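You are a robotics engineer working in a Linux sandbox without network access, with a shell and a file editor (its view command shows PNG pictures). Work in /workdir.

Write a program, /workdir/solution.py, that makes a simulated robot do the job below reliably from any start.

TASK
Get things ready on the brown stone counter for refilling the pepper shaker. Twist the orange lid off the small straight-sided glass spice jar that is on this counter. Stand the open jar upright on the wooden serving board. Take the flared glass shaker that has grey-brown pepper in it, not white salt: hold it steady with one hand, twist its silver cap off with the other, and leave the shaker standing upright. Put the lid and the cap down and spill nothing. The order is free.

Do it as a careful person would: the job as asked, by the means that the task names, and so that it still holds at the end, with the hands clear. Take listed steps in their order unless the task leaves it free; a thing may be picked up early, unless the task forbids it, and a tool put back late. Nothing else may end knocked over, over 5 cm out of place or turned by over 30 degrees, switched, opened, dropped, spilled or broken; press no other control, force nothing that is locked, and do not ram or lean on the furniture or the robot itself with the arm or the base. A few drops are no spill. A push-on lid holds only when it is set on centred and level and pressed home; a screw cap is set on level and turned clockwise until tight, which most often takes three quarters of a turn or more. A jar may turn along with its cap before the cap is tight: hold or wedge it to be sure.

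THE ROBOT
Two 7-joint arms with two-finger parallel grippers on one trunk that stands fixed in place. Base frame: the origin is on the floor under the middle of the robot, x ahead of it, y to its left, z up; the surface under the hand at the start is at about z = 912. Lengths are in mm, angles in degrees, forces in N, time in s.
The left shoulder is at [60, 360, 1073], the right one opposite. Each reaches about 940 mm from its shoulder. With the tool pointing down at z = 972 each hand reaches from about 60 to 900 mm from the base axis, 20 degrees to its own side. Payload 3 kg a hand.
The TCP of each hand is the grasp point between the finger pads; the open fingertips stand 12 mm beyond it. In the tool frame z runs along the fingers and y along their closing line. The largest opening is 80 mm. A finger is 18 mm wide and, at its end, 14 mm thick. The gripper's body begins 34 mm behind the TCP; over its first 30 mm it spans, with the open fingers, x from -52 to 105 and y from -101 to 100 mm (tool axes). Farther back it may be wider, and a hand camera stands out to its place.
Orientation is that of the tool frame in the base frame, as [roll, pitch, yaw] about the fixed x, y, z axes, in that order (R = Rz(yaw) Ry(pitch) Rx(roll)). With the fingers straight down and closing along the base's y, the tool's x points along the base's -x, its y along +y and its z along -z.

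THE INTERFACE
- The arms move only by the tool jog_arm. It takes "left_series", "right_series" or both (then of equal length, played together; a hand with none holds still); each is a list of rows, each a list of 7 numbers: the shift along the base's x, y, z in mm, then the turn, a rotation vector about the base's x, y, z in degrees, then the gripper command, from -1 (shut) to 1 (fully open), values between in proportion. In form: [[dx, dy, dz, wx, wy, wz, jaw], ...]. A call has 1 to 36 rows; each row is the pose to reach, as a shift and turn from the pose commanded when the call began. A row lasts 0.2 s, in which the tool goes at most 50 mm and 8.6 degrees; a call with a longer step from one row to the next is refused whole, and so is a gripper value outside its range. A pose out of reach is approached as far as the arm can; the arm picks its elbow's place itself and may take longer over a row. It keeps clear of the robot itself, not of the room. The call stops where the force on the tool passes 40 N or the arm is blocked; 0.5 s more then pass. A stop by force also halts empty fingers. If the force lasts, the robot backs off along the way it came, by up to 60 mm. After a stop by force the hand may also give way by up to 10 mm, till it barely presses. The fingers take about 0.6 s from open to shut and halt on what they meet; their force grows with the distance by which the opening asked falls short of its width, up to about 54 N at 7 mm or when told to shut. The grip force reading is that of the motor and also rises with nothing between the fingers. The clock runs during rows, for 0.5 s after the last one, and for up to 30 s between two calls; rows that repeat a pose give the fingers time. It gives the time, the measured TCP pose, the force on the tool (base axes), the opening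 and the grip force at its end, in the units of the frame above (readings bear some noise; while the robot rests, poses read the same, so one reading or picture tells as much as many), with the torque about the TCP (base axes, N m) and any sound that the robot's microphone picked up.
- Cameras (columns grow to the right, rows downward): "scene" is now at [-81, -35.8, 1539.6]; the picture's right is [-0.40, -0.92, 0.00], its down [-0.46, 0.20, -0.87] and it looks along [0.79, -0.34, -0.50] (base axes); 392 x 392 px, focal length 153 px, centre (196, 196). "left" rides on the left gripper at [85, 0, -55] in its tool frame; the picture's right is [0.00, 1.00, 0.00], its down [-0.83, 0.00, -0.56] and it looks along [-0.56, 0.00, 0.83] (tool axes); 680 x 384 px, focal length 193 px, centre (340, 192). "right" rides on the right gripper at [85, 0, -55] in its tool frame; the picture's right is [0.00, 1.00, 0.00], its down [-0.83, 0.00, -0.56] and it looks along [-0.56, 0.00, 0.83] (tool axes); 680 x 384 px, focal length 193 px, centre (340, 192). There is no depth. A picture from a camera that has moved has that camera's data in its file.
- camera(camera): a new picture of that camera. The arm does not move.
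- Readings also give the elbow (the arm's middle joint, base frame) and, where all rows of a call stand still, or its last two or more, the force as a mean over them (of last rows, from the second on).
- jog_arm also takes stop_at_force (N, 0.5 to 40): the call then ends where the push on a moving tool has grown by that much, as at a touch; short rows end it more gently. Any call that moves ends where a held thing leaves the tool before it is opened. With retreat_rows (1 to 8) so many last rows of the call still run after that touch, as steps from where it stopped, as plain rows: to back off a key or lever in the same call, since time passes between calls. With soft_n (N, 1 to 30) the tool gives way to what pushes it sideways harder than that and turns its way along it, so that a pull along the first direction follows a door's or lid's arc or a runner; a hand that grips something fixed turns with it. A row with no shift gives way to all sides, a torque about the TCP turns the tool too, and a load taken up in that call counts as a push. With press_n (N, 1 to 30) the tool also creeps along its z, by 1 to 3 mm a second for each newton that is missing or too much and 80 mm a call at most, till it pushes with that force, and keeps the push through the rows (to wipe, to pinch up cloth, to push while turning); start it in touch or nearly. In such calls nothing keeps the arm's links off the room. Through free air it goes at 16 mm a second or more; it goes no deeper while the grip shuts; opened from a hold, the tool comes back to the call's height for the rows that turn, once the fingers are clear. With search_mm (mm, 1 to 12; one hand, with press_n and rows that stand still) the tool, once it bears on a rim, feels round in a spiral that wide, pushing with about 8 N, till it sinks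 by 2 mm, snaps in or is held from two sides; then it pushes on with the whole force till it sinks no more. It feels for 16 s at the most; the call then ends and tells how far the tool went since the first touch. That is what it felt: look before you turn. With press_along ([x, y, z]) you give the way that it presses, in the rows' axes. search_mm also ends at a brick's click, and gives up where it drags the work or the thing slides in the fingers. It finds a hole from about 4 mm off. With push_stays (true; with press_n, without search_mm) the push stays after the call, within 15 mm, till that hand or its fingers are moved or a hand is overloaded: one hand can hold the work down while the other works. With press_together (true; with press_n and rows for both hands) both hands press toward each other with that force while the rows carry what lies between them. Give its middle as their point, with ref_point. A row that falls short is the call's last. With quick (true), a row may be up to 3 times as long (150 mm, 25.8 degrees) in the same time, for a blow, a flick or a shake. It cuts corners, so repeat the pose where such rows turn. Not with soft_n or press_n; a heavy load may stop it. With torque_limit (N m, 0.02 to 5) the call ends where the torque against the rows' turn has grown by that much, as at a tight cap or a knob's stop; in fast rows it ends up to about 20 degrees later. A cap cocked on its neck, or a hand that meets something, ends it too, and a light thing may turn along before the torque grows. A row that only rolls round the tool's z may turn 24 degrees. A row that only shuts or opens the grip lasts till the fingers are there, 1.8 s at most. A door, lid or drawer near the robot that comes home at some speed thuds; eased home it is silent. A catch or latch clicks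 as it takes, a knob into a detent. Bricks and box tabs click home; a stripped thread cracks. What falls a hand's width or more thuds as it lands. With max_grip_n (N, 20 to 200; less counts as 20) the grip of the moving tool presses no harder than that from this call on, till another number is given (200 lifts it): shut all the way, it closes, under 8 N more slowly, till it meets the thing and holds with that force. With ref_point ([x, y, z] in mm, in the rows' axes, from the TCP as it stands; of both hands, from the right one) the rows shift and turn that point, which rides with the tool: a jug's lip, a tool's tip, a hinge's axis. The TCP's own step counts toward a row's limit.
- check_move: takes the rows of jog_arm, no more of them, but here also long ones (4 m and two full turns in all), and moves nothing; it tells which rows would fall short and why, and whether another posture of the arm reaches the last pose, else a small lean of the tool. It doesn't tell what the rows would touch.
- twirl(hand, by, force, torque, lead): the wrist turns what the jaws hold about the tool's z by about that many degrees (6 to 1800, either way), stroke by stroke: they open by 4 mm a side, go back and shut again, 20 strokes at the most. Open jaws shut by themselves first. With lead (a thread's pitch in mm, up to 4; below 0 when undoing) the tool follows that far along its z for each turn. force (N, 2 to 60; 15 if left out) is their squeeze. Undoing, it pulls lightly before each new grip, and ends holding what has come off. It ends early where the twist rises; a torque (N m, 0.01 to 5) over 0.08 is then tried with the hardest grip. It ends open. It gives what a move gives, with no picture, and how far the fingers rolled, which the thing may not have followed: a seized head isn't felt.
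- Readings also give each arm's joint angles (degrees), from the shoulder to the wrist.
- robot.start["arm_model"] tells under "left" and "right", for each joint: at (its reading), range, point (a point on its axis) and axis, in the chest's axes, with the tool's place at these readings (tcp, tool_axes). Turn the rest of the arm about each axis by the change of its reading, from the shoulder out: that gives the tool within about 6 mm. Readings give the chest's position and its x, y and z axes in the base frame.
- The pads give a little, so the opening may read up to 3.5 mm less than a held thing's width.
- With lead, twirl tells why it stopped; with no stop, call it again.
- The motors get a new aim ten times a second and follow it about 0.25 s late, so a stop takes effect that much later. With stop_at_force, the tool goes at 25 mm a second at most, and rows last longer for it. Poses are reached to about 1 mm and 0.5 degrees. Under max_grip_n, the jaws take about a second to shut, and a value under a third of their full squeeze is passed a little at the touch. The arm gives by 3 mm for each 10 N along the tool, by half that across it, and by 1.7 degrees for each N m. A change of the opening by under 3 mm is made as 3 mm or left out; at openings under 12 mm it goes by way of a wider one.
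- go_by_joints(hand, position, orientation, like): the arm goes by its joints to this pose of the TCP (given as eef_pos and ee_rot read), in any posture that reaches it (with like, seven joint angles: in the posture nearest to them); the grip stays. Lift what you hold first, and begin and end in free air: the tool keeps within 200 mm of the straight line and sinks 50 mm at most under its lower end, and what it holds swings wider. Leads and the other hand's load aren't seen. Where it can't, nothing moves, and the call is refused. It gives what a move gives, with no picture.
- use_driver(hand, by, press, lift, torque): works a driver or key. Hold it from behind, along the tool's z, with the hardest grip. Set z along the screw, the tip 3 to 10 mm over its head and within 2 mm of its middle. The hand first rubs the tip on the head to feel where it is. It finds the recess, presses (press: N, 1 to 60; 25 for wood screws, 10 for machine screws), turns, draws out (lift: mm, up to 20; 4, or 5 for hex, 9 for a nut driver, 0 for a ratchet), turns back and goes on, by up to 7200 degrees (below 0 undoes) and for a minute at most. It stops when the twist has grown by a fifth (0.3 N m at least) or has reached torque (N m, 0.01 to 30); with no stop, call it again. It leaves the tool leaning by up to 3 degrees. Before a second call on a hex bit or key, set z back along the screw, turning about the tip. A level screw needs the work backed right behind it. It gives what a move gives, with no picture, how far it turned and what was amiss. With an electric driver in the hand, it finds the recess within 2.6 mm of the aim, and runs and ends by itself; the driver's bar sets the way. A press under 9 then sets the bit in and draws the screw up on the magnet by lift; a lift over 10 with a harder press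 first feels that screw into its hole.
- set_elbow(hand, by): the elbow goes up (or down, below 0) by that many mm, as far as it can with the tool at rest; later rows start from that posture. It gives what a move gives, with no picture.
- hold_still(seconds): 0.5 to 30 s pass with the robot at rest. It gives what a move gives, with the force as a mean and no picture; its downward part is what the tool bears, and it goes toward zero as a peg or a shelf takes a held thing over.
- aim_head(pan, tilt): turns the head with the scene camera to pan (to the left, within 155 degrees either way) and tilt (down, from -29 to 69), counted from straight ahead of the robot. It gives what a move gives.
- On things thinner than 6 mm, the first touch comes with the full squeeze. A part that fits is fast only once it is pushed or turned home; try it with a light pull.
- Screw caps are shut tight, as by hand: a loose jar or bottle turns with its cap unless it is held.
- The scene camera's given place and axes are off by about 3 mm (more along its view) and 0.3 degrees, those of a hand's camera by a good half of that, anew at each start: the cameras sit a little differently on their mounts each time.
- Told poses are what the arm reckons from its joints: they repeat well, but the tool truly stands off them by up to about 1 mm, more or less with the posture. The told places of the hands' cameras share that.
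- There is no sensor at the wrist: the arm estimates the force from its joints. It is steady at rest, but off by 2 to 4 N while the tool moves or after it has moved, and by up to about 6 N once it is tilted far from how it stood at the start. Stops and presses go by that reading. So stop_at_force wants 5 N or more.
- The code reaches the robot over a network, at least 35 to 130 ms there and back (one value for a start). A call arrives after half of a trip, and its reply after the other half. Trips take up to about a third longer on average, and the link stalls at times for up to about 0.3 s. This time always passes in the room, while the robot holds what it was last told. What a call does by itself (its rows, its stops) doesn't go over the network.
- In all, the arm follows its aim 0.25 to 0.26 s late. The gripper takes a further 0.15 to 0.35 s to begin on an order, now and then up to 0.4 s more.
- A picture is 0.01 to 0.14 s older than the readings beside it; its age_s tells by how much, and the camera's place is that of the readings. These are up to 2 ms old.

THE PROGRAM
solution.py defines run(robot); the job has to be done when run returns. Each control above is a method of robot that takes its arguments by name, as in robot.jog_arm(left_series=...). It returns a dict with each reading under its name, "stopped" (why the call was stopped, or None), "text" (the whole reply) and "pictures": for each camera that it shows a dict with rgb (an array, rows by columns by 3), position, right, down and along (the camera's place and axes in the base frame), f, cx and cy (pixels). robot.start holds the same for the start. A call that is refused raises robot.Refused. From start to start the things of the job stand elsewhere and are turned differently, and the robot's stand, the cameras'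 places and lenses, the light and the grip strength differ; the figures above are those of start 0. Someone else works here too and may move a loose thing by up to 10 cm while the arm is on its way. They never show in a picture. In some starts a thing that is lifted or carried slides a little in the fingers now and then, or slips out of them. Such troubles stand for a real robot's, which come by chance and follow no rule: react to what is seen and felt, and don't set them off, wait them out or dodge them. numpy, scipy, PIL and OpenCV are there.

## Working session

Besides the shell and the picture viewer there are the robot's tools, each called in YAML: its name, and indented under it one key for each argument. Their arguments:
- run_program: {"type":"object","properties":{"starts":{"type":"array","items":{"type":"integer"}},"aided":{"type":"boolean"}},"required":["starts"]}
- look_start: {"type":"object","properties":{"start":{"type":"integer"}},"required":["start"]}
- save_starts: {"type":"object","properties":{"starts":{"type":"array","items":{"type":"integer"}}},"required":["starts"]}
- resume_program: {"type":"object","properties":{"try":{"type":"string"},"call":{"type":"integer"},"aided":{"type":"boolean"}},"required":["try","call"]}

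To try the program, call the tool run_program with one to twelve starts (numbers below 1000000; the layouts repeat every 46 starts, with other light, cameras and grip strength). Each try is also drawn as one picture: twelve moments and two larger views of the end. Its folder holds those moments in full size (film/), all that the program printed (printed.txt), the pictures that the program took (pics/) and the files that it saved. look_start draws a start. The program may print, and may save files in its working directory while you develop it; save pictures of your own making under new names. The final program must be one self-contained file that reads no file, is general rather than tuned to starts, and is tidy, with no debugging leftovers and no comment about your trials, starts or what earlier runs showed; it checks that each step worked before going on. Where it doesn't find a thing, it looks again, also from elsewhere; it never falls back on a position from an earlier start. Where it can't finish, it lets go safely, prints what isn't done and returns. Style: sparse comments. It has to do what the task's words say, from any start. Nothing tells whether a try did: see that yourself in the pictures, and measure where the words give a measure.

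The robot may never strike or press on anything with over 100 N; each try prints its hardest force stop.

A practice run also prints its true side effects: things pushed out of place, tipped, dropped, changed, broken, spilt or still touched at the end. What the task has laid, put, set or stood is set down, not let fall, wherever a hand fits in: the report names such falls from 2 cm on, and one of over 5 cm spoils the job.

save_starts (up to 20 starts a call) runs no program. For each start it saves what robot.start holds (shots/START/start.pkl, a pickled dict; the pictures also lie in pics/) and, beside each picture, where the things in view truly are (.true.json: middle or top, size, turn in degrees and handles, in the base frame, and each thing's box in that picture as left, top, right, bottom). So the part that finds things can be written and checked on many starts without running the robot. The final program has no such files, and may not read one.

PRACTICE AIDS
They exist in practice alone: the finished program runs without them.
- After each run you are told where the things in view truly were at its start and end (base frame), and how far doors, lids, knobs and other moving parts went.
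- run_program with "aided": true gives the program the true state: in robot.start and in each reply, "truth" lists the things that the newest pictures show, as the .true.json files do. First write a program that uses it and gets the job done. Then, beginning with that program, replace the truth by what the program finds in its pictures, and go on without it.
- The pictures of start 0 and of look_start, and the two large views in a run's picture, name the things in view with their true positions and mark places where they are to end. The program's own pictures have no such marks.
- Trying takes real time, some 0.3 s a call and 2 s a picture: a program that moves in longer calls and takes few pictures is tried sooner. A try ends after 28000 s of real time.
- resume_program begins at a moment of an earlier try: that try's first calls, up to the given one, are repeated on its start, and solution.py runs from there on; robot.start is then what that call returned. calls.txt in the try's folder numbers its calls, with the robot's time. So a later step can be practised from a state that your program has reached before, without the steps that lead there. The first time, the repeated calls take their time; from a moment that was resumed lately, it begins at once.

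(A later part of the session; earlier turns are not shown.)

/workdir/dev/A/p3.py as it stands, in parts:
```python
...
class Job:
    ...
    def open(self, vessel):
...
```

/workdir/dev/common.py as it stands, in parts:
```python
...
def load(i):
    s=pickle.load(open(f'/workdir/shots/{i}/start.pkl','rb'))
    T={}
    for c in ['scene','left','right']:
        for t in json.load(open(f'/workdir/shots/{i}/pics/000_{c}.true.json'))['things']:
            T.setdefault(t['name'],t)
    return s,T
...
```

```bash
cd /workdir; mkdir -p dev/B2; cp dev/p1.py dev/p2.py dev/p3.py dev/B2/; for s in 161 162 163 165 166 167 168 169 170 176 179 182; do echo "== $s"; grep -E "STOP|TROUBLE|search|ELBOW" runs/026_start$s/log.txt | cut -c1-200 | grep -v "ELBOW" | head -12; done; cat runs/026_start161/printed.txt | head
```

```text
== 161
83 t 89.8 R [364.7, -210.3, 992.1] yaw 15 w 42.2 g 44.8 F [-0.2, -0.6, -0.6] swing 30 | w 79.9 STOP stopped in row 11 (right hand): the force on the tool changed by as much as was asked; the 
116 t 173.8 R [484.3, -60.0, 928.1] yaw 135 w 37.7 g 45.3 F [0.1, -0.3, -0.3] swing 9 | w 41.1 STOP stopped in row 9 (right hand): the force on the tool changed by as much as was asked; the  
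135 t 221.3 R [590.5, -109.6, 1006.0] yaw -30 w 41.4 g 45.1 F [0.0, 0.2, -0.7] swing -6 | w 79.9 STOP stopped in row 17 (right hand): the force on the tool changed by as much as was asked; the 
220 t 308.9 R [364.0, -210.0, 1010.1] yaw -15 w 40.3 g 42.6 F [0.7, 0.0, 0.0] swing 6 | w 79.9 STOP stopped in row 10 (right hand): the force on the tool changed by as much as was asked; the 
254 t 394.5 R [505.5, -400.2, 925.6] yaw 75 w 40.3 g 44.8 F [0.0, -0.4, -0.3] swing -9 | w 55.5 STOP stopped in row 10 (right hand): the force on the tool changed by as much as was asked; the 
270 t 433.6 R [379.5, -434.5, 1004.1] yaw -15 w 33.7 g 44.4 F [-0.4, 0.6, -0.9] swing -33 | w 79.5 STOP stopped in row 11 (right hand): the force on the tool changed by as much as was asked; the 
== 162
84 t 87.5 R [369.0, -210.1, 991.9] yaw 60 w 42.2 g 55.1 F [0.2, -0.8, 1.5] swing -10 | w 80.2 STOP stopped in row 11 (right hand): the force on the tool changed by as much as was asked; the 
118 t 169.1 R [490.4, -350.0, 927.6] yaw 135 w 38.0 g 55.7 F [1.1, -0.8, 0.8] swing -22 | w 42.2 STOP stopped in row 10 (right hand): the force on the tool changed by as much as was asked; the 
137 t 218.1 R [639.5, -59.8, 1005.8] yaw -45 w 42.2 g 55.7 F [0.4, -1.3, 1.2] swing -38 | w 80.2 STOP stopped in row 16 (right hand): the force on the tool changed by as much as was asked; the 
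220 t 291.6 R [369.0, -209.9, 1009.9] yaw 15 w 40.7 g 51.5 F [-0.4, 0.2, -0.2] swing 10 | w 80.2 STOP stopped in row 11 (right hand): the force on the tool changed by as much as was asked; the 
252 t 368.2 R [385.4, -415.3, 925.6] yaw 120 w 40.3 g 56.0 F [0.0, -0.3, 1.2] swing -99 | w 55.1 STOP stopped in row 9 (right hand): the force on the tool changed by as much as was asked; the  
269 t 403.9 R [444.9, -274.7, 1003.9] yaw 0 w 34.2 g 56.0 F [1.1, -1.1, 0.8] swing 28 | w 80.2 STOP stopped in row 11 (right hand): the force on the tool changed by as much as was asked; the 
== 163
85 t 90.3 R [369.4, -209.3, 992.0] yaw 30 w 41.9 g 44.8 F [0.0, -1.6, 0.6] swing 5 | w 80.0 STOP stopped in row 11 (right hand): the force on the tool changed by as much as was asked; the 
118 t 172.2 R [500.8, -85.1, 925.0] yaw 135 w 38.4 g 45.3 F [0.4, -0.4, 1.2] swing 14 | w 41.5 STOP stopped in row 13 (right hand): the force on the tool changed by as much as was asked; the 
137 t 219.4 R [639.4, -195.3, 1006.1] yaw -30 w 41.5 g 43.2 F [-0.5, -0.6, 1.2] swing 2 | w 79.4 STOP stopped in row 15 (right hand): the force on the tool changed by as much as was asked; the 
222 t 305.1 R [368.8, -210.3, 1010.2] yaw -15 w 40.6 g 43.7 F [0.5, -0.1, 1.1] swing 35 | w 79.4 STOP stopped in row 11 (right hand): the force on the tool changed by as much as was asked; the 
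255 t 388.1 R [384.7, -450.3, 924.4] yaw 60 w 40.3 g 44.7 F [-0.6, -0.7, 1.0] swing -64 | w 55.2 STOP stopped in row 10 (right hand): the force on the tool changed by as much as was asked; the 
271 t 426.2 R [540.6, -415.0, 1003.9] yaw 0 w 34.4 g 45.2 F [0.3, 0.0, 0.6] swing -2 | w 80.0 STOP stopped in row 10 (right hand): the force on the tool changed by as much as was asked; the 
== 165
83 t 84.7 R [368.8, -209.5, 1010.1] yaw 15 w 40.6 g 51.5 F [-0.3, -0.8, 0.6] swing -4 | w 80.0 STOP stopped in row 9 (right hand): the force on the tool changed by as much as was asked; the  
113 t 158.8 R [445.1, -355.0, 924.3] yaw 135 w 40.1 g 55.2 F [-1.7, -0.5, 2.7] swing -75 | w 55.0 STOP stopped in row 10 (right hand): the force on the tool changed by as much as was asked; the 
127 t 189.9 R [449.9, -200.1, 1010.5] yaw -0 w 33.5 g 54.4 F [-0.8, 0.4, 1.6] swing 8 | w 80.0 STOP stopped in row 5 (right hand): the force on the tool changed by as much as was asked; the  
212 t 269.8 R [357.8, -210.4, 992.5] yaw 15 w 41.9 g 52.6 F [-2.0, -1.8, 0.5] swing 59 | w 80.0 STOP stopped in row 10 (right hand): the force on the tool changed by as much as was asked; the 
244 t 347.8 R [379.9, -414.7, 927.1] yaw 90 w 37.9 g 54.4 F [-2.4, -1.6, 1.5] swing -47 | w 41.2 STOP stopped in row 11 (right hand): the force on the tool changed by as much as was asked; the 
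263 t 392.5 R [579.4, -110.2, 1013.7] yaw -30 w 41.0 g 54.6 F [-2.5, 0.3, 1.4] swing -18 | w 80.0 STOP stopped in row 8 (right hand): the force on the tool changed by as much as was asked; the  
== 166
89 t 100.0 R [419.5, -210.0, 991.9] yaw 0 w 42.1 g 51.2 F [0.0, 0.6, -0.6] swing -21 | w 80.1 STOP stopped in row 9 (right hand): the force on the tool changed by as much as was asked; the  
123 t 189.0 R [579.7, -474.9, 930.8] yaw 90 w 37.7 g 50.3 F [-0.2, 0.2, -0.3] swing 72 | w 42.1 STOP stopped in row 7 (right hand): the force on the tool changed by as much as was asked; the  
140 t 233.2 R [645.0, -159.5, 1006.9] yaw -30 w 42.1 g 49.7 F [1.0, 0.2, 0.9] swing 21 | w 80.1 STOP stopped in row 15 (right hand): the force on the tool changed by as much as was asked; the 
230 t 331.1 R [418.8, -220.4, 1010.4] yaw -45 w 40.6 g 48.7 F [1.0, -1.1, 1.0] swing 38 | w 80.1 STOP stopped in row 10 (right hand): the force on the tool changed by as much as was asked; the 
267 t 427.9 R [669.9, -504.7, 928.2] yaw 30 w 40.3 g 50.4 F [-2.2, -1.0, -0.1] swing 91 | w 55.4 STOP stopped in row 7 (right hand): the force on the tool changed by as much as was asked; the  
284 t 470.9 R [435.0, -530.8, 1004.3] yaw -45 w 34.3 g 51.4 F [-1.8, 0.1, 0.2] swing -98 | w 80.1 STOP stopped in row 11 (right hand): the force on the tool changed by as much as was asked; the 
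== 167
84 t 87.4 R [419.4, -209.8, 992.1] yaw -15 w 42.2 g 48.8 F [1.7, 1.1, 1.7] swing 3 | w 79.9 STOP stopped in row 10 (right hand): the force on the tool changed by as much as was asked; the 
117 t 169.4 R [539.8, -370.0, 926.3] yaw 135 w 38.1 g 49.1 F [1.0, 0.9, 1.4] swing 8 | w 41.1 STOP stopped in row 12 (right hand): the force on the tool changed by as much as was asked; the 
136 t 216.0 R [650.6, -110.1, 1005.3] yaw -30 w 41.5 g 49.6 F [0.5, 1.0, 2.0] swing -9 | w 79.9 STOP stopped in row 16 (right hand): the force on the tool changed by as much as was asked; the 
220 t 294.5 R [418.9, -210.4, 1009.6] yaw -0 w 40.1 g 48.9 F [1.3, -0.3, 1.2] swing 38 | w 79.9 STOP stopped in row 11 (right hand): the force on the tool changed by as much as was asked; the 
251 t 372.8 R [435.0, -414.8, 924.6] yaw 120 w 40.5 g 48.5 F [0.9, -0.2, 0.6] swing -36 | w 55.1 STOP stopped in row 11 (right hand): the force on the tool changed by as much as was asked; the 
266 t 406.7 R [495.1, -295.0, 1004.2] yaw 0 w 33.7 g 48.8 F [1.0, 0.8, 0.8] swing 18 | w 79.9 STOP stopped in row 10 (right hand): the force on the tool changed by as much as was asked; the 
== 168
85 t 91.3 R [369.8, -209.9, 991.8] yaw 30 w 41.0 g 53.6 F [2.8, -1.9, 1.5] swing 42 | w 80.0 STOP stopped in row 9 (right hand): the force on the tool changed by as much as was asked; the  
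117 t 173.3 R [494.8, -65.5, 925.8] yaw 135 w 38.2 g 54.4 F [0.5, -0.1, 1.3] swing 4 | w 41.2 STOP stopped in row 12 (right hand): the force on the tool changed by as much as was asked; the 
135 t 219.5 R [604.6, -109.7, 1005.8] yaw -30 w 41.2 g 54.9 F [1.4, 0.6, 1.3] swing -13 | w 80.0 STOP stopped in row 16 (right hand): the force on the tool changed by as much as was asked; the 
220 t 306.4 R [369.4, -210.4, 1009.5] yaw 30 w 40.5 g 55.0 F [0.9, -1.7, 0.6] swing -33 | w 80.0 STOP stopped in row 9 (right hand): the force on the tool changed by as much as was asked; the  
254 t 392.2 R [590.4, -444.8, 923.4] yaw 120 w 40.2 g 55.6 F [1.0, 0.3, 1.9] swing 32 | w 55.0 STOP stopped in row 11 (right hand): the force on the tool changed by as much as was asked; the 
271 t 434.9 R [499.7, -454.6, 1003.8] yaw 30 w 33.8 g 55.4 F [1.1, -0.5, 1.0] swing -22 | w 80.0 STOP stopped in row 11 (right hand): the force on the tool changed by as much as was asked; the 
== 169
83 t 85.3 R [369.9, -204.5, 991.8] yaw 30 w 41.2 g 43.1 F [0.3, -0.9, 0.2] swing 16 | w 80.0 STOP stopped in row 11 (right hand): the force on the tool changed by as much as was asked; the 
116 t 166.0 R [384.2, -410.2, 926.7] yaw 105 w 38.3 g 43.9 F [-0.6, -1.8, 1.0] swing -73 | w 41.2 STOP stopped in row 10 (right hand): the force on the tool changed by as much as was asked; the 
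134 t 211.9 R [645.5, -205.1, 1005.5] yaw -30 w 41.2 g 43.8 F [0.5, -0.9, -0.6] swing -29 | w 80.0 STOP stopped in row 17 (right hand): the force on the tool changed by as much as was asked; the 
217 t 288.0 R [368.7, -214.8, 1010.0] yaw 15 w 40.7 g 43.7 F [-0.7, -0.7, -0.3] swing 21 | w 80.0 STOP stopped in row 9 (right hand): the force on the tool changed by as much as was asked; the  
250 t 370.1 R [490.0, -89.9, 924.2] yaw 135 w 40.1 g 43.9 F [0.8, -1.1, 1.2] swing 11 | w 55.0 STOP stopped in row 11 (right hand): the force on the tool changed by as much as was asked; the 
265 t 407.4 R [500.1, -315.8, 1004.1] yaw 0 w 34.0 g 43.8 F [-0.5, -1.0, 0.2] swing -18 | w 80.0 STOP stopped in row 11 (right hand): the force on the tool changed by as much as was asked; the 
== 170
84 t 87.3 R [414.8, -209.8, 992.3] yaw 15 w 42.2 g 50.0 F [-1.2, -1.8, 1.3] swing 5 | w 80.1 STOP stopped in row 10 (right hand): the force on the tool changed by as much as was asked; the 
117 t 170.8 R [584.6, -399.7, 927.3] yaw 75 w 37.7 g 52.0 F [-1.2, -1.9, 1.9] swing 26 | w 41.1 STOP stopped in row 10 (right hand): the force on the tool changed by as much as was asked; the 
135 t 214.8 R [659.9, -110.2, 1013.6] yaw -30 w 41.1 g 52.0 F [-0.6, -2.9, 0.9] swing -2 | w 80.1 STOP stopped in row 9 (right hand): the force on the tool changed by as much as was asked; the  
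220 t 300.2 R [414.3, -209.7, 1010.4] yaw -45 w 40.3 g 52.9 F [-1.3, -2.4, -0.9] swing 38 | w 80.1 STOP stopped in row 10 (right hand): the force on the tool changed by as much as was asked; the 
253 t 388.5 R [589.8, -480.3, 926.5] yaw 105 w 40.5 g 53.1 F [-0.8, -2.0, 0.6] swing 42 | w 55.4 STOP stopped in row 8 (right hand): the force on the tool changed by as much as was asked; the  
269 t 429.7 R [465.9, -465.1, 1004.0] yaw -45 w 34.5 g 52.4 F [-0.2, -2.3, 0.6] swing -39 | w 80.1 STOP stopped in row 11 (right hand): the force on the tool changed by as much as was asked; the 
== 176
88 t 92.5 R [468.8, -220.2, 992.1] yaw -15 w 41.8 g 53.9 F [1.4, 1.0, 1.2] swing -2 | w 79.9 STOP stopped in row 10 (right hand): the force on the tool changed by as much as was asked; the 
120 t 173.7 R [595.1, -134.6, 928.0] yaw 135 w 38.1 g 54.1 F [-2.7, 0.9, 2.5] swing 26 | w 41.1 STOP stopped in row 9 (right hand): the force on the tool changed by as much as was asked; the  
138 t 220.4 R [699.8, -285.4, 1006.2] yaw 0 w 41.1 g 53.9 F [-1.3, -0.1, 1.3] swing 29 | w 79.9 STOP stopped in row 15 (right hand): the force on the tool changed by as much as was asked; the 
227 t 306.4 R [469.5, -209.3, 1009.8] yaw -15 w 40.5 g 51.6 F [-3.1, 1.1, 2.0] swing -13 | w 79.9 STOP stopped in row 10 (right hand): the force on the tool changed by as much as was asked; the 
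260 t 391.1 R [589.9, -510.7, 926.1] yaw 120 w 40.5 g 54.2 F [-1.9, -0.6, 1.0] swing 65 | w 55.4 STOP stopped in row 8 (right hand): the force on the tool changed by as much as was asked; the  
276 t 433.3 R [515.2, -464.6, 1003.9] yaw -15 w 34.3 g 53.9 F [-0.6, -0.8, -1.9] swing -29 | w 79.6 STOP stopped in row 11 (right hand): the force on the tool changed by as much as was asked; the 
== 179
88 t 90.4 R [418.9, -220.2, 992.6] yaw 15 w 41.6 g 43.8 F [-1.4, 0.8, 0.0] swing -19 | w 80.0 STOP stopped in row 10 (right hand): the force on the tool changed by as much as was asked; the 
120 t 170.7 R [539.6, -109.2, 927.1] yaw 136 w 38.0 g 45.6 F [-0.4, 1.6, 0.9] swing 33 | w 42.1 STOP stopped in row 11 (right hand): the force on the tool changed by as much as was asked; the 
138 t 215.2 R [629.9, -160.1, 1012.7] yaw -30 w 42.1 g 44.3 F [-0.3, 1.4, 0.2] swing 15 | w 80.0 STOP stopped in row 9 (right hand): the force on the tool changed by as much as was asked; the  
230 t 310.6 R [419.9, -210.0, 1009.7] yaw -60 w 40.2 g 43.6 F [-1.0, 0.4, 0.7] swing 36 | w 80.0 STOP stopped in row 11 (right hand): the force on the tool changed by as much as was asked; the 
265 t 400.9 R [644.7, -495.3, 927.8] yaw 120 w 40.0 g 44.5 F [-1.6, 0.1, 0.9] swing 64 | w 55.9 STOP stopped in row 8 (right hand): the force on the tool changed by as much as was asked; the  
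282 t 444.0 R [535.1, -495.3, 1004.1] yaw 30 w 34.5 g 46.2 F [-1.0, 0.9, -1.5] swing -16 | w 79.8 STOP stopped in row 11 (right hand): the force on the tool changed by as much as was asked; the 
== 182
88 t 97.2 R [419.3, -219.9, 992.0] yaw 30 w 41.0 g 58.6 F [0.2, 1.1, -0.5] swing -0 | w 79.9 STOP stopped in row 12 (right hand): the force on the tool changed by as much as was asked; the 
120 t 179.6 R [634.5, -125.1, 927.7] yaw 120 w 37.4 g 58.6 F [-0.4, 2.6, 1.3] swing 37 | w 41.0 STOP stopped in row 10 (right hand): the force on the tool changed by as much as was asked; the 
138 t 226.9 R [695.1, -230.1, 1008.8] yaw -30 w 41.0 g 58.1 F [-1.1, 1.3, -0.4] swing 28 | w 79.9 STOP stopped in row 14 (right hand): the force on the tool changed by as much as was asked; the 
230 t 324.6 R [418.2, -230.1, 1010.0] yaw -60 w 40.7 g 55.5 F [1.0, 0.2, -0.4] swing 49 | w 79.9 STOP stopped in row 12 (right hand): the force on the tool changed by as much as was asked; the 
264 t 418.2 R [635.0, -549.7, 926.3] yaw 90 w 40.3 g 58.8 F [0.8, -0.2, -1.9] swing 79 | w 54.7 STOP stopped in row 11 (right hand): the force on the tool changed by as much as was asked; the 
281 t 459.8 R [535.2, -495.6, 1011.6] yaw 30 w 33.5 g 59.0 F [-0.8, -0.8, 0.4] swing -23 | w 79.9 STOP stopped in row 5 (right hand): the force on the tool changed by as much as was asked; the  
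Done: both are open, and the jar stands on the board.
```

View /workdir/runs/026_start161/film.png

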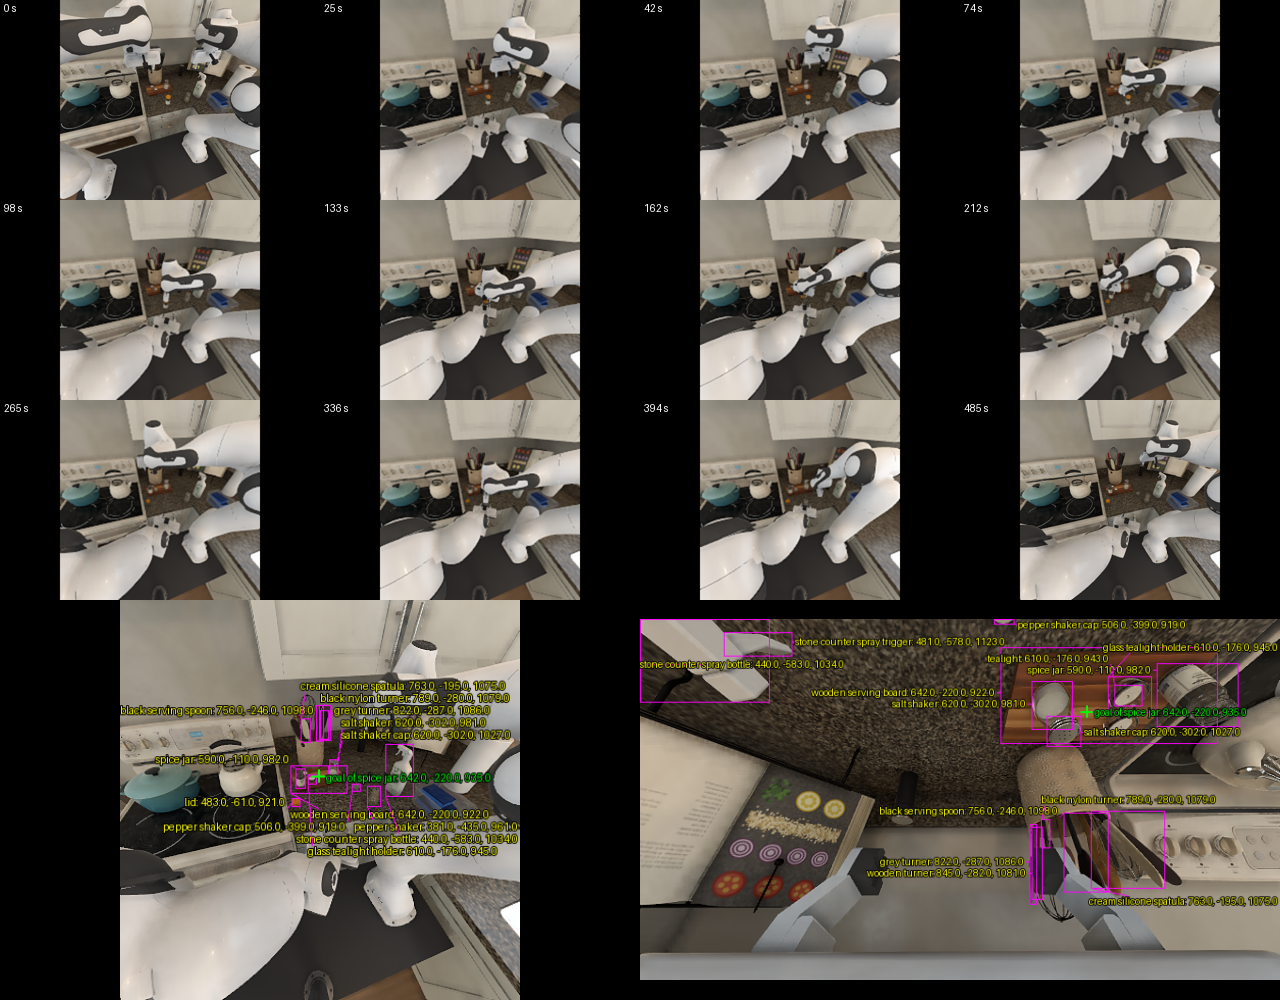

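```bash
cd /workdir; ls shots | head -5; ls shots/0 shots/0/pics 2>/dev/null; python - <<'E'
import json,glob
f=sorted(glob.glob('/workdir/shots/0/pics/*scene*.true.json'))[0]
t=json.load(open(f))
t=t.get('things',t) if isinstance(t,dict) else t
for q in t:
    if 'goal' in json.dumps(q) or 'board' in q.get('name',''): print(q)
print(type(json.load(open(f))), list(json.load(open(f)))[:5] if isinstance(json.load(open(f)),dict) else '')
E
python - <<'E'
import numpy as np
R=[(161,642,-220,-89,590,-110),(162,691,-169,-89,640,-61),(163,691,-300,-89,638,-194),(165,631,-220,-89,576,-115),(166,692,-270,-89,645,-159),(167,699,-220,-89,650,-110),(168,655,-220,-89,605,-110),(169,691,-313,-89,644,-205),(170,711,-220,-89,660,-110),(176,733,-300,88,700,-286),(179,667,-276,-93,630,-160),(182,741,-339,-89,696,-230)]
for s,x,y,a,jx,jy in R:
    c,sn=np.cos(np.radians(a)),np.sin(np.radians(a)); d=np.array([jx-x,jy-y]); u=d@[c,sn]; v=d@[-sn,c]
    print(s, 'along %.0f across %.0f'%(u,v), 'foot inside by %.0f, %.0f'%(145-abs(u)-21.5,81-abs(v)-21.5))
E
```

```text
0
1
10
11
12
shots/0:
pics
start.pkl

shots/0/pics:
000_left.json
000_left.png
000_left.true.json
000_right.json
000_right.png
000_right.true.json
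000_scene.json
000_scene.png
000_scene.true.json
{'name': 'wooden serving board', 'centre': [691.0, -285.0, 922.0], 'size': [290.0, 162.0, 20.0], 'yaw': -88.0, 'tilt': 0, 'foot_top_z': [912.0, 932.0], 'box': [160, 204, 210, 230]}
<class 'dict'> ['time_s', 'things']
161 along -111 across -50 foot inside by 13, 9
162 along -109 across -49 foot inside by 15, 10
163 along -107 across -51 foot inside by 17, 8
165 along -106 across -53 foot inside by 18, 6
166 along -112 across -45 foot inside by 12, 14
167 along -111 across -47 foot inside by 13, 12
168 along -111 across -48 foot inside by 13, 11
169 along -109 across -45 foot inside by 15, 14
170 along -111 across -49 foot inside by 13, 10
176 along 13 across 33 foot inside by 111, 26
179 along -114 across -43 foot inside by 10, 16
182 along -110 across -43 foot inside by 14, 16
```

```bash
cd /workdir; ls runs/026_start161 runs/026_start161/film; ls runs/026_start161/pics | tail -5; cat dev/p5.py | head -70
```

```text
runs/026_start161:
calls.txt
film
film.png
log.txt
pics
printed.txt
solution.py

runs/026_start161/film:
00_0s.png
01_25s.png
02_42s.png
03_74s.png
04_98s.png
05_133s.png
06_162s.png
07_212s.png
08_265s.png
09_336s.png
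10_394s.png
11_485s.png
377_right.png
379_right.json
379_right.png
381_right.json
381_right.png


# ---- dev fault injection
TABLE = {(484.0, -335.0): ['lid_top'], (474.0, -225.0): ['cap_top'], (546.0, -184.0): ['lid_mid'], (550.0, -188.0): ['cap_mid'], (560.0, -252.0): ['moved_jar', 'mid_cap'], (459.0, -84.0): ['moved_shaker', 'mid_lid'], (572.0, -117.0): ['board', 'lid_top', 'cap_top'], (433.0, -256.0): ['lid_mid', 'cap_mid'], (466.0, -154.0): ['unseen']}
FAULTS = set()
def fault(name):
    if name in FAULTS: FAULTS.remove(name); log('== FAULT', name); return True
def drop(job):
    r = job.right; r.grip(r.read('width') + 14); r.grip(0)
_carry, _pick, _unscrew, _outline, _seen = Job.carry, Job.pick, Job.unscrew, board_outline, Job.seen
def carry(self, way):
    if fault(self.load.name + '_top'): drop(self)
    elif fault(self.load.name + '_mid'): self.right.creep(way[1], 5, 12); drop(self); way = way[1:]
    return _carry(self, way)
def pick(self, thing):
    if thing in (JAR.shut, SHAKER.shut) and fault('moved_' + thing.name.split()[-1]): self.places[thing] = self.places[thing] + [30, 25, 0]
    return _pick(self, thing)
def unscrew(self, vessel, top):
    if fault('mid_' + vessel.cover.name):
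        _unscrew(self, vessel, top)
        self.right.go(at_level(self.right.pose, top[2] - 2.5 + 4), step=5); raise Trouble('injected')
    return _unscrew(self, vessel, top)
def board_outline(wood):
    if fault('board'): raise Trouble('injected')
    return _outline(wood)
def seen(self, thing, guess):
    if thing in COVERS and thing.name not in DONE and 'unseen' in FAULTS: DONE.add(thing.name); return None
    return _seen(self, thing, guess)
DONE = set()
Job.carry, Job.pick, Job.unscrew, Job.seen = carry, pick, unscrew, seen
_run2 = run
def run(robot):
    t = robot.start['truth']; t = t.get('things', t) if isinstance(t, dict) else t
    c = [o['centre'][:2] for o in t if o['name'] == 'spice jar'][0]
    FAULTS.update(TABLE[min(TABLE, key=lambda k: length(np.subtract(k, c)))]); print('faults', FAULTS)
    _run2(robot)
```

```bash
cd /workdir/dev; cat p1.py p2.py p3.py p4.py p5.py > ../solution.py; cd ..; python -c "import solution"; rm -f log.txt
```

```text
(no output)
```

run_program:
  starts: [47,51,53,55,66,67]
  aided: true

```text
start 47: the program ran to its end; ended at 621 s after 468 calls; force stops 1, the hardest at 40 N; side effects: none; picture: runs/027_start47/film.png
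truly, at the start (base frame, mm): spice jar middle [484.0, -335.0, 962.0], turned 28.0 degrees; wooden serving board middle [691.0, -232.0, 922.0], turned -89.0 degrees; pepper shaker middle [436.0, -209.0, 961.0], turned -150.0 degrees; stone counter spray trigger middle [481.0, -628.0, 1123.0], turned to -0.0 degrees (shut 0.0, open 24.0); stone counter spray bottle middle [440.0, -633.0, 1034.0], turned -172.0 degrees; pepper shaker cap middle [436.0, -209.0, 1007.0], turned -150.0 degrees; kettle whistle cap middle [700.0, 27.0, 1045.0], turned to -0.0 degrees (shut 0.0, open 70.0); blue sponge middle [279.0, -747.0, 991.0]; lid middle [484.0, -335.0, 1006.0], turned 28.0 degrees; kettle lid middle [700.0, 150.0, 1062.0], turned -90.0 degrees; tealight middle [659.0, -188.0, 943.0], turned -20.0 degrees; glass tealight holder middle [659.0, -188.0, 945.0], turned -90.0 degrees; salt shaker cap middle [669.0, -314.0, 1027.0], turned -90.0 degrees; blue sponge middle [259.0, -758.0, 961.0]; cream silicone spatula middle [812.0, -207.0, 1075.0], turned -147.0 degrees; black serving spoon middle [805.0, -258.0, 1098.0], turned -169.0 degrees
truly, at the end (base frame, mm): spice jar middle [645.0, -119.0, 982.0], turned 123.0 degrees; wooden serving board middle [691.0, -232.0, 922.0], turned -89.0 degrees; pepper shaker middle [445.0, -210.0, 961.0], turned -155.0 degrees; stone counter spray trigger middle [481.0, -628.0, 1123.0], turned to -0.0 degrees (shut 0.0, open 24.0); stone counter spray bottle middle [440.0, -633.0, 1034.0], turned -172.0 degrees; pepper shaker cap middle [394.0, -464.0, 919.0], turned 150.0 degrees; lid middle [479.0, -410.0, 921.0], turned -42.0 degrees; salt shaker cap middle [669.0, -314.0, 1027.0], turned -90.0 degrees; salt shaker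 middle [669.0, -314.0, 981.0], turned -90.0 degrees; blue sponge middle [279.0, -747.0, 991.0]; black serving spoon middle [805.0, -258.0, 1098.0], turned -169.0 degrees; top counter drawer middle [592.0, -289.0, 747.0], slid to 0.0 (shut 0.0, open 420.0); tealight middle [659.0, -188.0, 943.0], turned -20.0 degrees; glass tealight holder middle [659.0, -188.0, 945.0], turned -90.0 degrees; blue sponge middle [259.0, -758.0, 961.0]; blue sponge middle [275.0, -744.0, 931.0]
truly, parts that move: stone counter spray trigger turns from 0 (shut) to 24 (open) degrees: -0 at the start, -0 to -0 on the way, -0 at the end; kettle whistle cap turns from 0 (shut) to 70 (open) degrees: -0 at the start, -0 to -0 on the way, -0 at the end; top counter drawer slides from 0 (shut) to 420 (open) mm: 0 at the start, 0 to 0 on the way, 0 at the end; pepper mill top turns from 0 (shut) to 360 (open) degrees: 0 at the start, 0 to 0 on the way, 0 at the end; right page weight turns from 0 (shut) to 250 (open) degrees: -0 at the start, -0 to -0 on the way, -0 at the end; cookbook back half turns from 172 (shut) to 0 (open) degrees: -0 at the start, -0 to -0 on the way, -0 at the end
faults {'lid_top'}
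Setback: the right hand was held up
Done: both are open, and the jar stands on the board.

start 51: the program ran to its end; ended at 495 s after 355 calls; force stops 0; side effects: none; picture: runs/027_start51/film.png
truly, at the start (base frame, mm): spice jar middle [474.0, -225.0, 962.0], turned -30.0 degrees; wooden serving board middle [723.0, -288.0, 922.0], turned -88.0 degrees; pepper shaker middle [478.0, -320.0, 961.0], turned 161.0 degrees; stone counter spray trigger middle [581.0, -578.0, 1123.0], turned to -0.0 degrees (shut 0.0, open 24.0); stone counter spray bottle middle [540.0, -584.0, 1034.0], turned -172.0 degrees; pepper shaker cap middle [478.0, -320.0, 1007.0], turned 161.0 degrees; blue sponge middle [379.0, -697.0, 991.0]; blue sponge middle [359.0, -708.0, 961.0]; lid middle [474.0, -225.0, 1006.0], turned -30.0 degrees; clear plastic tub middle [355.0, -700.0, 962.0], turned -88.0 degrees; blue sponge middle [375.0, -694.0, 931.0]; salt shaker cap middle [702.0, -371.0, 1027.0], turned -89.0 degrees; salt shaker middle [702.0, -371.0, 981.0], turned -89.0 degrees; kettle whistle cap middle [800.0, 77.0, 1045.0], turned to -0.0 degrees (shut 0.0, open 70.0); paper towel roll middle [448.0, -910.0, 1082.0], turned -90.0 degrees; tealight middle [690.0, -245.0, 943.0], turned -19.0 degrees
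truly, at the end (base frame, mm): spice jar middle [675.0, -180.0, 982.0], turned -35.0 degrees; wooden serving board middle [723.0, -288.0, 922.0], turned -88.0 degrees; pepper shaker middle [539.0, -303.0, 961.0], turned 171.0 degrees; stone counter spray trigger middle [581.0, -578.0, 1123.0], turned to -0.0 degrees (shut 0.0, open 24.0); salt shaker cap middle [702.0, -371.0, 1027.0], turned -89.0 degrees; stone counter spray bottle middle [540.0, -584.0, 1034.0], turned -172.0 degrees; salt shaker middle [702.0, -371.0, 981.0], turned -89.0 degrees; black serving spoon middle [905.0, -357.0, 1098.0], turned -169.0 degrees; pepper shaker cap middle [541.0, -392.0, 919.0], turned 7.0 degrees; cream silicone spatula middle [911.0, -306.0, 1075.0], turned -147.0 degrees; black nylon turner middle [938.0, -391.0, 1079.0], turned -155.0 degrees; lid middle [591.0, -90.0, 921.0], turned -70.0 degrees; tealight middle [690.0, -245.0, 943.0], turned -19.0 degrees; glass tealight holder middle [690.0, -245.0, 945.0], turned -89.0 degrees; grey turner middle [971.0, -398.0, 1086.0], turned -155.0 degrees; steel whisk middle [949.0, -278.0, 1069.0], turned -155.0 degrees
truly, parts that move: stone counter spray trigger turns from 0 (shut) to 24 (open) degrees: -0 at the start, -0 to -0 on the way, -0 at the end; kettle whistle cap turns from 0 (shut) to 70 (open) degrees: -0 at the start, -0 to -0 on the way, -0 at the end; right front knob turns from 0 (shut) to 300 (open) degrees: 0 at the start, 0 to 0 on the way, 0 at the end; right rear knob turns from 0 (shut) to 300 (open) degrees: 0 at the start, 0 to 0 on the way, 0 at the end; top counter drawer slides from 0 (shut) to 420 (open) mm: 0 at the start, 0 to 0 on the way, 0 at the end
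faults {'cap_top'}
Done: both are open, and the jar stands on the board.

start 53: the program ran to its end; ended at 593 s after 497 calls; force stops 0; side effects: none; picture: runs/027_start53/film.png
truly, at the start (base frame, mm): spice jar middle [546.0, -184.0, 962.0], turned 6.0 degrees; wooden serving board middle [692.0, -220.0, 922.0], turned -89.0 degrees; pepper shaker middle [449.0, -478.0, 961.0], turned 111.0 degrees; stone counter spray trigger middle [531.0, -578.0, 1123.0], turned to -0.0 degrees (shut 0.0, open 24.0); pepper shaker cap middle [449.0, -478.0, 1007.0], turned 111.0 degrees; stone counter spray bottle middle [490.0, -583.0, 1034.0], turned -172.0 degrees; lid middle [546.0, -184.0, 1006.0], turned 6.0 degrees; blue sponge middle [329.0, -697.0, 991.0]; blue sponge middle [309.0, -708.0, 961.0]; clear plastic tub middle [305.0, -700.0, 962.0], turned -88.0 degrees; blue sponge middle [325.0, -694.0, 931.0]; kettle whistle cap middle [750.0, 77.0, 1045.0], turned to -0.0 degrees (shut 0.0, open 70.0); salt shaker cap middle [670.0, -302.0, 1027.0], turned -90.0 degrees; cream silicone spatula middle [813.0, -195.0, 1075.0], turned -147.0 degrees; steel whisk middle [850.0, -167.0, 1069.0], turned -155.0 degrees; black serving spoon middle [806.0, -246.0, 1098.0], turned -169.0 degrees
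truly, at the end (base frame, mm): spice jar middle [635.0, -110.0, 982.0], turned 1.0 degrees; wooden serving board middle [692.0, -220.0, 922.0], turned -89.0 degrees; pepper shaker middle [451.0, -480.0, 961.0], turned 61.0 degrees; stone counter spray trigger middle [531.0, -578.0, 1123.0], turned to -0.0 degrees (shut 0.0, open 24.0); lid middle [489.0, -90.0, 921.0], turned -61.0 degrees; stone counter spray bottle middle [490.0, -583.0, 1034.0], turned -172.0 degrees; salt shaker cap middle [670.0, -302.0, 1027.0], turned -90.0 degrees; pepper shaker cap middle [576.0, -419.0, 919.0], turned 22.0 degrees; salt shaker middle [670.0, -302.0, 981.0], turned -90.0 degrees; black serving spoon middle [806.0, -246.0, 1098.0], turned -169.0 degrees; black nylon turner middle [839.0, -280.0, 1079.0], turned -155.0 degrees; grey turner middle [872.0, -287.0, 1086.0], turned -155.0 degrees; cream silicone spatula middle [813.0, -195.0, 1075.0], turned -147.0 degrees; wooden turner middle [895.0, -282.0, 1081.0], turned -155.0 degrees; blue sponge middle [329.0, -697.0, 991.0]; tealight middle [660.0, -176.0, 943.0], turned -20.0 degrees
truly, parts that move: stone counter spray trigger turns from 0 (shut) to 24 (open) degrees: -0 at the start, -0 to -0 on the way, -0 at the end; kettle whistle cap turns from 0 (shut) to 70 (open) degrees: -0 at the start, -0 to -0 on the way, -0 at the end; top counter drawer slides from 0 (shut) to 420 (open) mm: 0 at the start, 0 to 0 on the way, 0 at the end; right page weight turns from 0 (shut) to 250 (open) degrees: -0 at the start, -0 to -0 on the way, -0 at the end; cookbook back half turns from 172 (shut) to 0 (open) degrees: -0 at the start, -0 to -0 on the way, -0 at the end
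faults {'lid_mid'}
Done: both are open, and the jar stands on the board.

start 55: the program ran to its end; ended at 616 s after 492 calls; force stops 0; side effects: none; picture: runs/027_start55/film.png
truly, at the start (base frame, mm): spice jar middle [550.0, -188.0, 962.0], turned -29.0 degrees; wooden serving board middle [739.0, -220.0, 922.0], turned -89.0 degrees; pepper shaker middle [502.0, -372.0, 961.0], turned -9.0 degrees; pepper shaker cap middle [502.0, -372.0, 1007.0], turned -9.0 degrees; stone counter spray bottle middle [540.0, -584.0, 1034.0], turned -172.0 degrees; blue sponge middle [379.0, -697.0, 991.0]; lid middle [550.0, -188.0, 1006.0], turned -29.0 degrees; salt shaker cap middle [717.0, -302.0, 1027.0], turned -90.0 degrees; blue sponge middle [359.0, -708.0, 961.0]; clear plastic tub middle [355.0, -700.0, 962.0], turned -88.0 degrees; blue sponge middle [375.0, -694.0, 931.0]; salt shaker middle [717.0, -302.0, 981.0], turned -90.0 degrees; kettle whistle cap middle [800.0, 77.0, 1045.0], turned to -0.0 degrees (shut 0.0, open 70.0)
truly, at the end (base frame, mm): spice jar middle [689.0, -110.0, 982.0], turned -35.0 degrees; wooden serving board middle [739.0, -220.0, 922.0], turned -89.0 degrees; pepper shaker middle [545.0, -360.0, 961.0], turned -4.0 degrees; stone counter spray trigger middle [581.0, -578.0, 1123.0], turned to -0.0 degrees (shut 0.0, open 24.0); stone counter spray bottle middle [540.0, -584.0, 1034.0], turned -172.0 degrees; salt shaker cap middle [717.0, -302.0, 1027.0], turned -90.0 degrees; pepper shaker cap middle [524.0, -150.0, 919.0], turned 25.0 degrees; black serving spoon middle [853.0, -246.0, 1098.0], turned -169.0 degrees; salt shaker middle [717.0, -302.0, 981.0], turned -90.0 degrees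; lid middle [553.0, -69.0, 921.0], turned -144.0 degrees; black nylon turner middle [886.0, -280.0, 1079.0], turned -155.0 degrees; grey turner middle [919.0, -287.0, 1086.0], turned -155.0 degrees; cream silicone spatula middle [860.0, -195.0, 1075.0], turned -147.0 degrees; wooden turner middle [942.0, -282.0, 1081.0], turned -155.0 degrees; blue sponge middle [379.0, -697.0, 991.0]; tealight middle [707.0, -176.0, 943.0], turned -20.0 degrees
truly, parts that move: kettle whistle cap turns from 0 (shut) to 70 (open) degrees: -0 at the start, -0 to -0 on the way, -0 at the end; stone counter spray trigger turns from 0 (shut) to 24 (open) degrees: -0 at the start, -0 to -0 on the way, -0 at the end; pepper mill top turns from 0 (shut) to 360 (open) degrees: 0 at the start, 0 to 0 on the way, 0 at the end; top counter drawer slides from 0 (shut) to 420 (open) mm: 0 at the start, 0 to 0 on the way, 0 at the end
faults {'cap_mid'}
Done: both are open, and the jar stands on the board.

start 66: the program ran to its end; ended at 795 s after 658 calls; force stops 0; side effects: spice jar tipped; picture: runs/027_start66/film.png
truly, at the start (base frame, mm): spice jar middle [572.0, -117.0, 962.0], turned -73.0 degrees; wooden serving board middle [741.0, -192.0, 922.0], turned -89.0 degrees; pepper shaker middle [550.0, -423.0, 961.0], turned -123.0 degrees; stone counter spray trigger middle [531.0, -578.0, 1123.0], turned to -0.0 degrees (shut 0.0, open 24.0); pepper shaker cap middle [550.0, -423.0, 1007.0], turned -123.0 degrees; lid middle [572.0, -117.0, 1006.0], turned -73.0 degrees; stone counter spray bottle middle [490.0, -583.0, 1034.0], turned -172.0 degrees; kettle whistle cap middle [750.0, 77.0, 1045.0], turned to -0.0 degrees (shut 0.0, open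 70.0); salt shaker cap middle [719.0, -274.0, 1027.0], turned -90.0 degrees; kettle lid middle [750.0, 200.0, 1062.0], turned -90.0 degrees; salt shaker middle [719.0, -274.0, 981.0], turned -90.0 degrees; stovetop kettle middle [750.0, 182.0, 1050.0], turned -90.0 degrees; blue sponge middle [329.0, -697.0, 991.0]; tealight middle [709.0, -148.0, 943.0], turned -20.0 degrees; glass tealight holder middle [709.0, -148.0, 945.0], turned -90.0 degrees; black serving spoon middle [855.0, -218.0, 1098.0], turned -169.0 degrees
truly, at the end (base frame, mm): spice jar middle [503.0, -208.0, 934.0], turned 36.0 degrees; wooden serving board middle [741.0, -192.0, 922.0], turned -89.0 degrees; pepper shaker middle [548.0, -424.0, 961.0], turned -129.0 degrees; stone counter spray trigger middle [531.0, -578.0, 1123.0], turned to -0.0 degrees (shut 0.0, open 24.0); stone counter spray bottle middle [490.0, -583.0, 1034.0], turned -172.0 degrees; lid middle [488.0, -326.0, 921.0], turned 175.0 degrees; pepper shaker cap middle [431.0, -463.0, 919.0], turned -13.0 degrees; salt shaker cap middle [719.0, -274.0, 1027.0], turned -90.0 degrees; salt shaker middle [719.0, -274.0, 981.0], turned -90.0 degrees; blue sponge middle [329.0, -697.0, 991.0]; black serving spoon middle [855.0, -218.0, 1098.0], turned -169.0 degrees; blue sponge middle [309.0, -708.0, 961.0]; blue sponge middle [325.0, -694.0, 931.0]; clear plastic tub middle [305.0, -700.0, 962.0], turned -88.0 degrees; black nylon turner middle [888.0, -252.0, 1079.0], turned -155.0 degrees; pepper mill top middle [926.0, -610.0, 1040.0], turned to 0.0 degrees (shut 0.0, open 360.0)
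truly, parts that move: stone counter spray trigger turns from 0 (shut) to 24 (open) degrees: -0 at the start, -0 to -0 on the way, -0 at the end; kettle whistle cap turns from 0 (shut) to 70 (open) degrees: -0 at the start, -0 to -0 on the way, -0 at the end; pepper mill top turns from 0 (shut) to 360 (open) degrees: 0 at the start, 0 to 0 on the way, 0 at the end; cookbook back half turns from 172 (shut) to 0 (open) degrees: -0 at the start, -0 to -0 on the way, -0 at the end; top counter drawer slides from 0 (shut) to 420 (open) mm: 0 at the start, 0 to 0 on the way, 0 at the end
faults {'board', 'lid_top', 'cap_top'}
Setback: injected
Setback: the right hand was held up
Setback: the left hand was held up
Setback: the spice jar isn't to be found
Setback: the spice jar isn't to be found
Not done: the spice jar isn't open

start 67: the program ran to its end; ended at 714 s after 640 calls; force stops 0; side effects: none; picture: runs/027_start67/film.png
truly, at the start (base frame, mm): spice jar middle [433.0, -256.0, 962.0], turned -110.0 degrees; wooden serving board middle [647.0, -357.0, 922.0], turned -97.0 degrees; pepper shaker middle [451.0, -356.0, 961.0], turned -84.0 degrees; stone counter spray trigger middle [531.0, -578.0, 1123.0], turned to -0.0 degrees (shut 0.0, open 24.0); stone counter spray bottle middle [490.0, -583.0, 1034.0], turned -172.0 degrees; blue sponge middle [329.0, -697.0, 991.0]; pepper shaker cap middle [451.0, -356.0, 1007.0], turned -84.0 degrees; blue sponge middle [309.0, -708.0, 961.0]; clear plastic tub middle [305.0, -700.0, 962.0], turned -88.0 degrees; blue sponge middle [325.0, -694.0, 931.0]; salt shaker cap middle [613.0, -435.0, 1027.0], turned -98.0 degrees; salt shaker middle [613.0, -435.0, 981.0], turned -98.0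 degrees; lid middle [433.0, -256.0, 1006.0], turned -110.0 degrees; kettle whistle cap middle [750.0, 77.0, 1045.0], turned to -0.0 degrees (shut 0.0, open 70.0); paper towel roll middle [398.0, -910.0, 1082.0], turned -90.0 degrees; kettle lid middle [750.0, 200.0, 1062.0], turned -90.0 degrees
truly, at the end (base frame, mm): spice jar middle [615.0, -240.0, 982.0], turned -99.0 degrees; wooden serving board middle [647.0, -357.0, 922.0], turned -97.0 degrees; pepper shaker middle [494.0, -354.0, 961.0], turned -89.0 degrees; stone counter spray trigger middle [531.0, -578.0, 1123.0], turned to -0.0 degrees (shut 0.0, open 24.0); salt shaker cap middle [613.0, -435.0, 1027.0], turned -98.0 degrees; lid middle [495.0, -150.0, 921.0], turned -147.0 degrees; stone counter spray bottle middle [490.0, -583.0, 1034.0], turned -172.0 degrees; salt shaker middle [613.0, -435.0, 981.0], turned -98.0 degrees; pepper shaker cap middle [498.0, -61.0, 919.0], turned -156.0 degrees; tealight middle [622.0, -309.0, 943.0], turned -28.0 degrees; black serving spoon middle [855.0, -318.0, 1098.0], turned -169.0 degrees; glass tealight holder middle [622.0, -309.0, 945.0], turned -98.0 degrees; tealight middle [683.0, -287.0, 944.0], turned -98.0 degrees; glass tealight holder middle [683.0, -287.0, 945.0], turned -98.0 degrees; cream silicone spatula middle [861.0, -267.0, 1075.0], turned -147.0 degrees; black nylon turner middle [888.0, -352.0, 1079.0], turned -155.0 degrees
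truly, parts that move: stone counter spray trigger turns from 0 (shut) to 24 (open) degrees: -0 at the start, -0 to -0 on the way, -0 at the end; kettle whistle cap turns from 0 (shut) to 70 (open) degrees: -0 at the start, -0 to -0 on the way, -0 at the end; right front knob turns from 0 (shut) to 300 (open) degrees: 0 at the start, 0 to 0 on the way, 0 at the end; top counter drawer slides from 0 (shut) to 420 (open) mm: 0 at the start, 0 to 0 on the way, 0 at the end; cookbook back half turns from 172 (shut) to 0 (open) degrees: -0 at the start, -0 to -0 on the way, -0 at the end; right rear knob turns from 0 (shut) to 300 (open) degrees: 0 at the start, 0 to 0 on the way, 0 at the end
faults {'lid_mid', 'cap_mid'}
Done: both are open, and the jar stands on the board.
```

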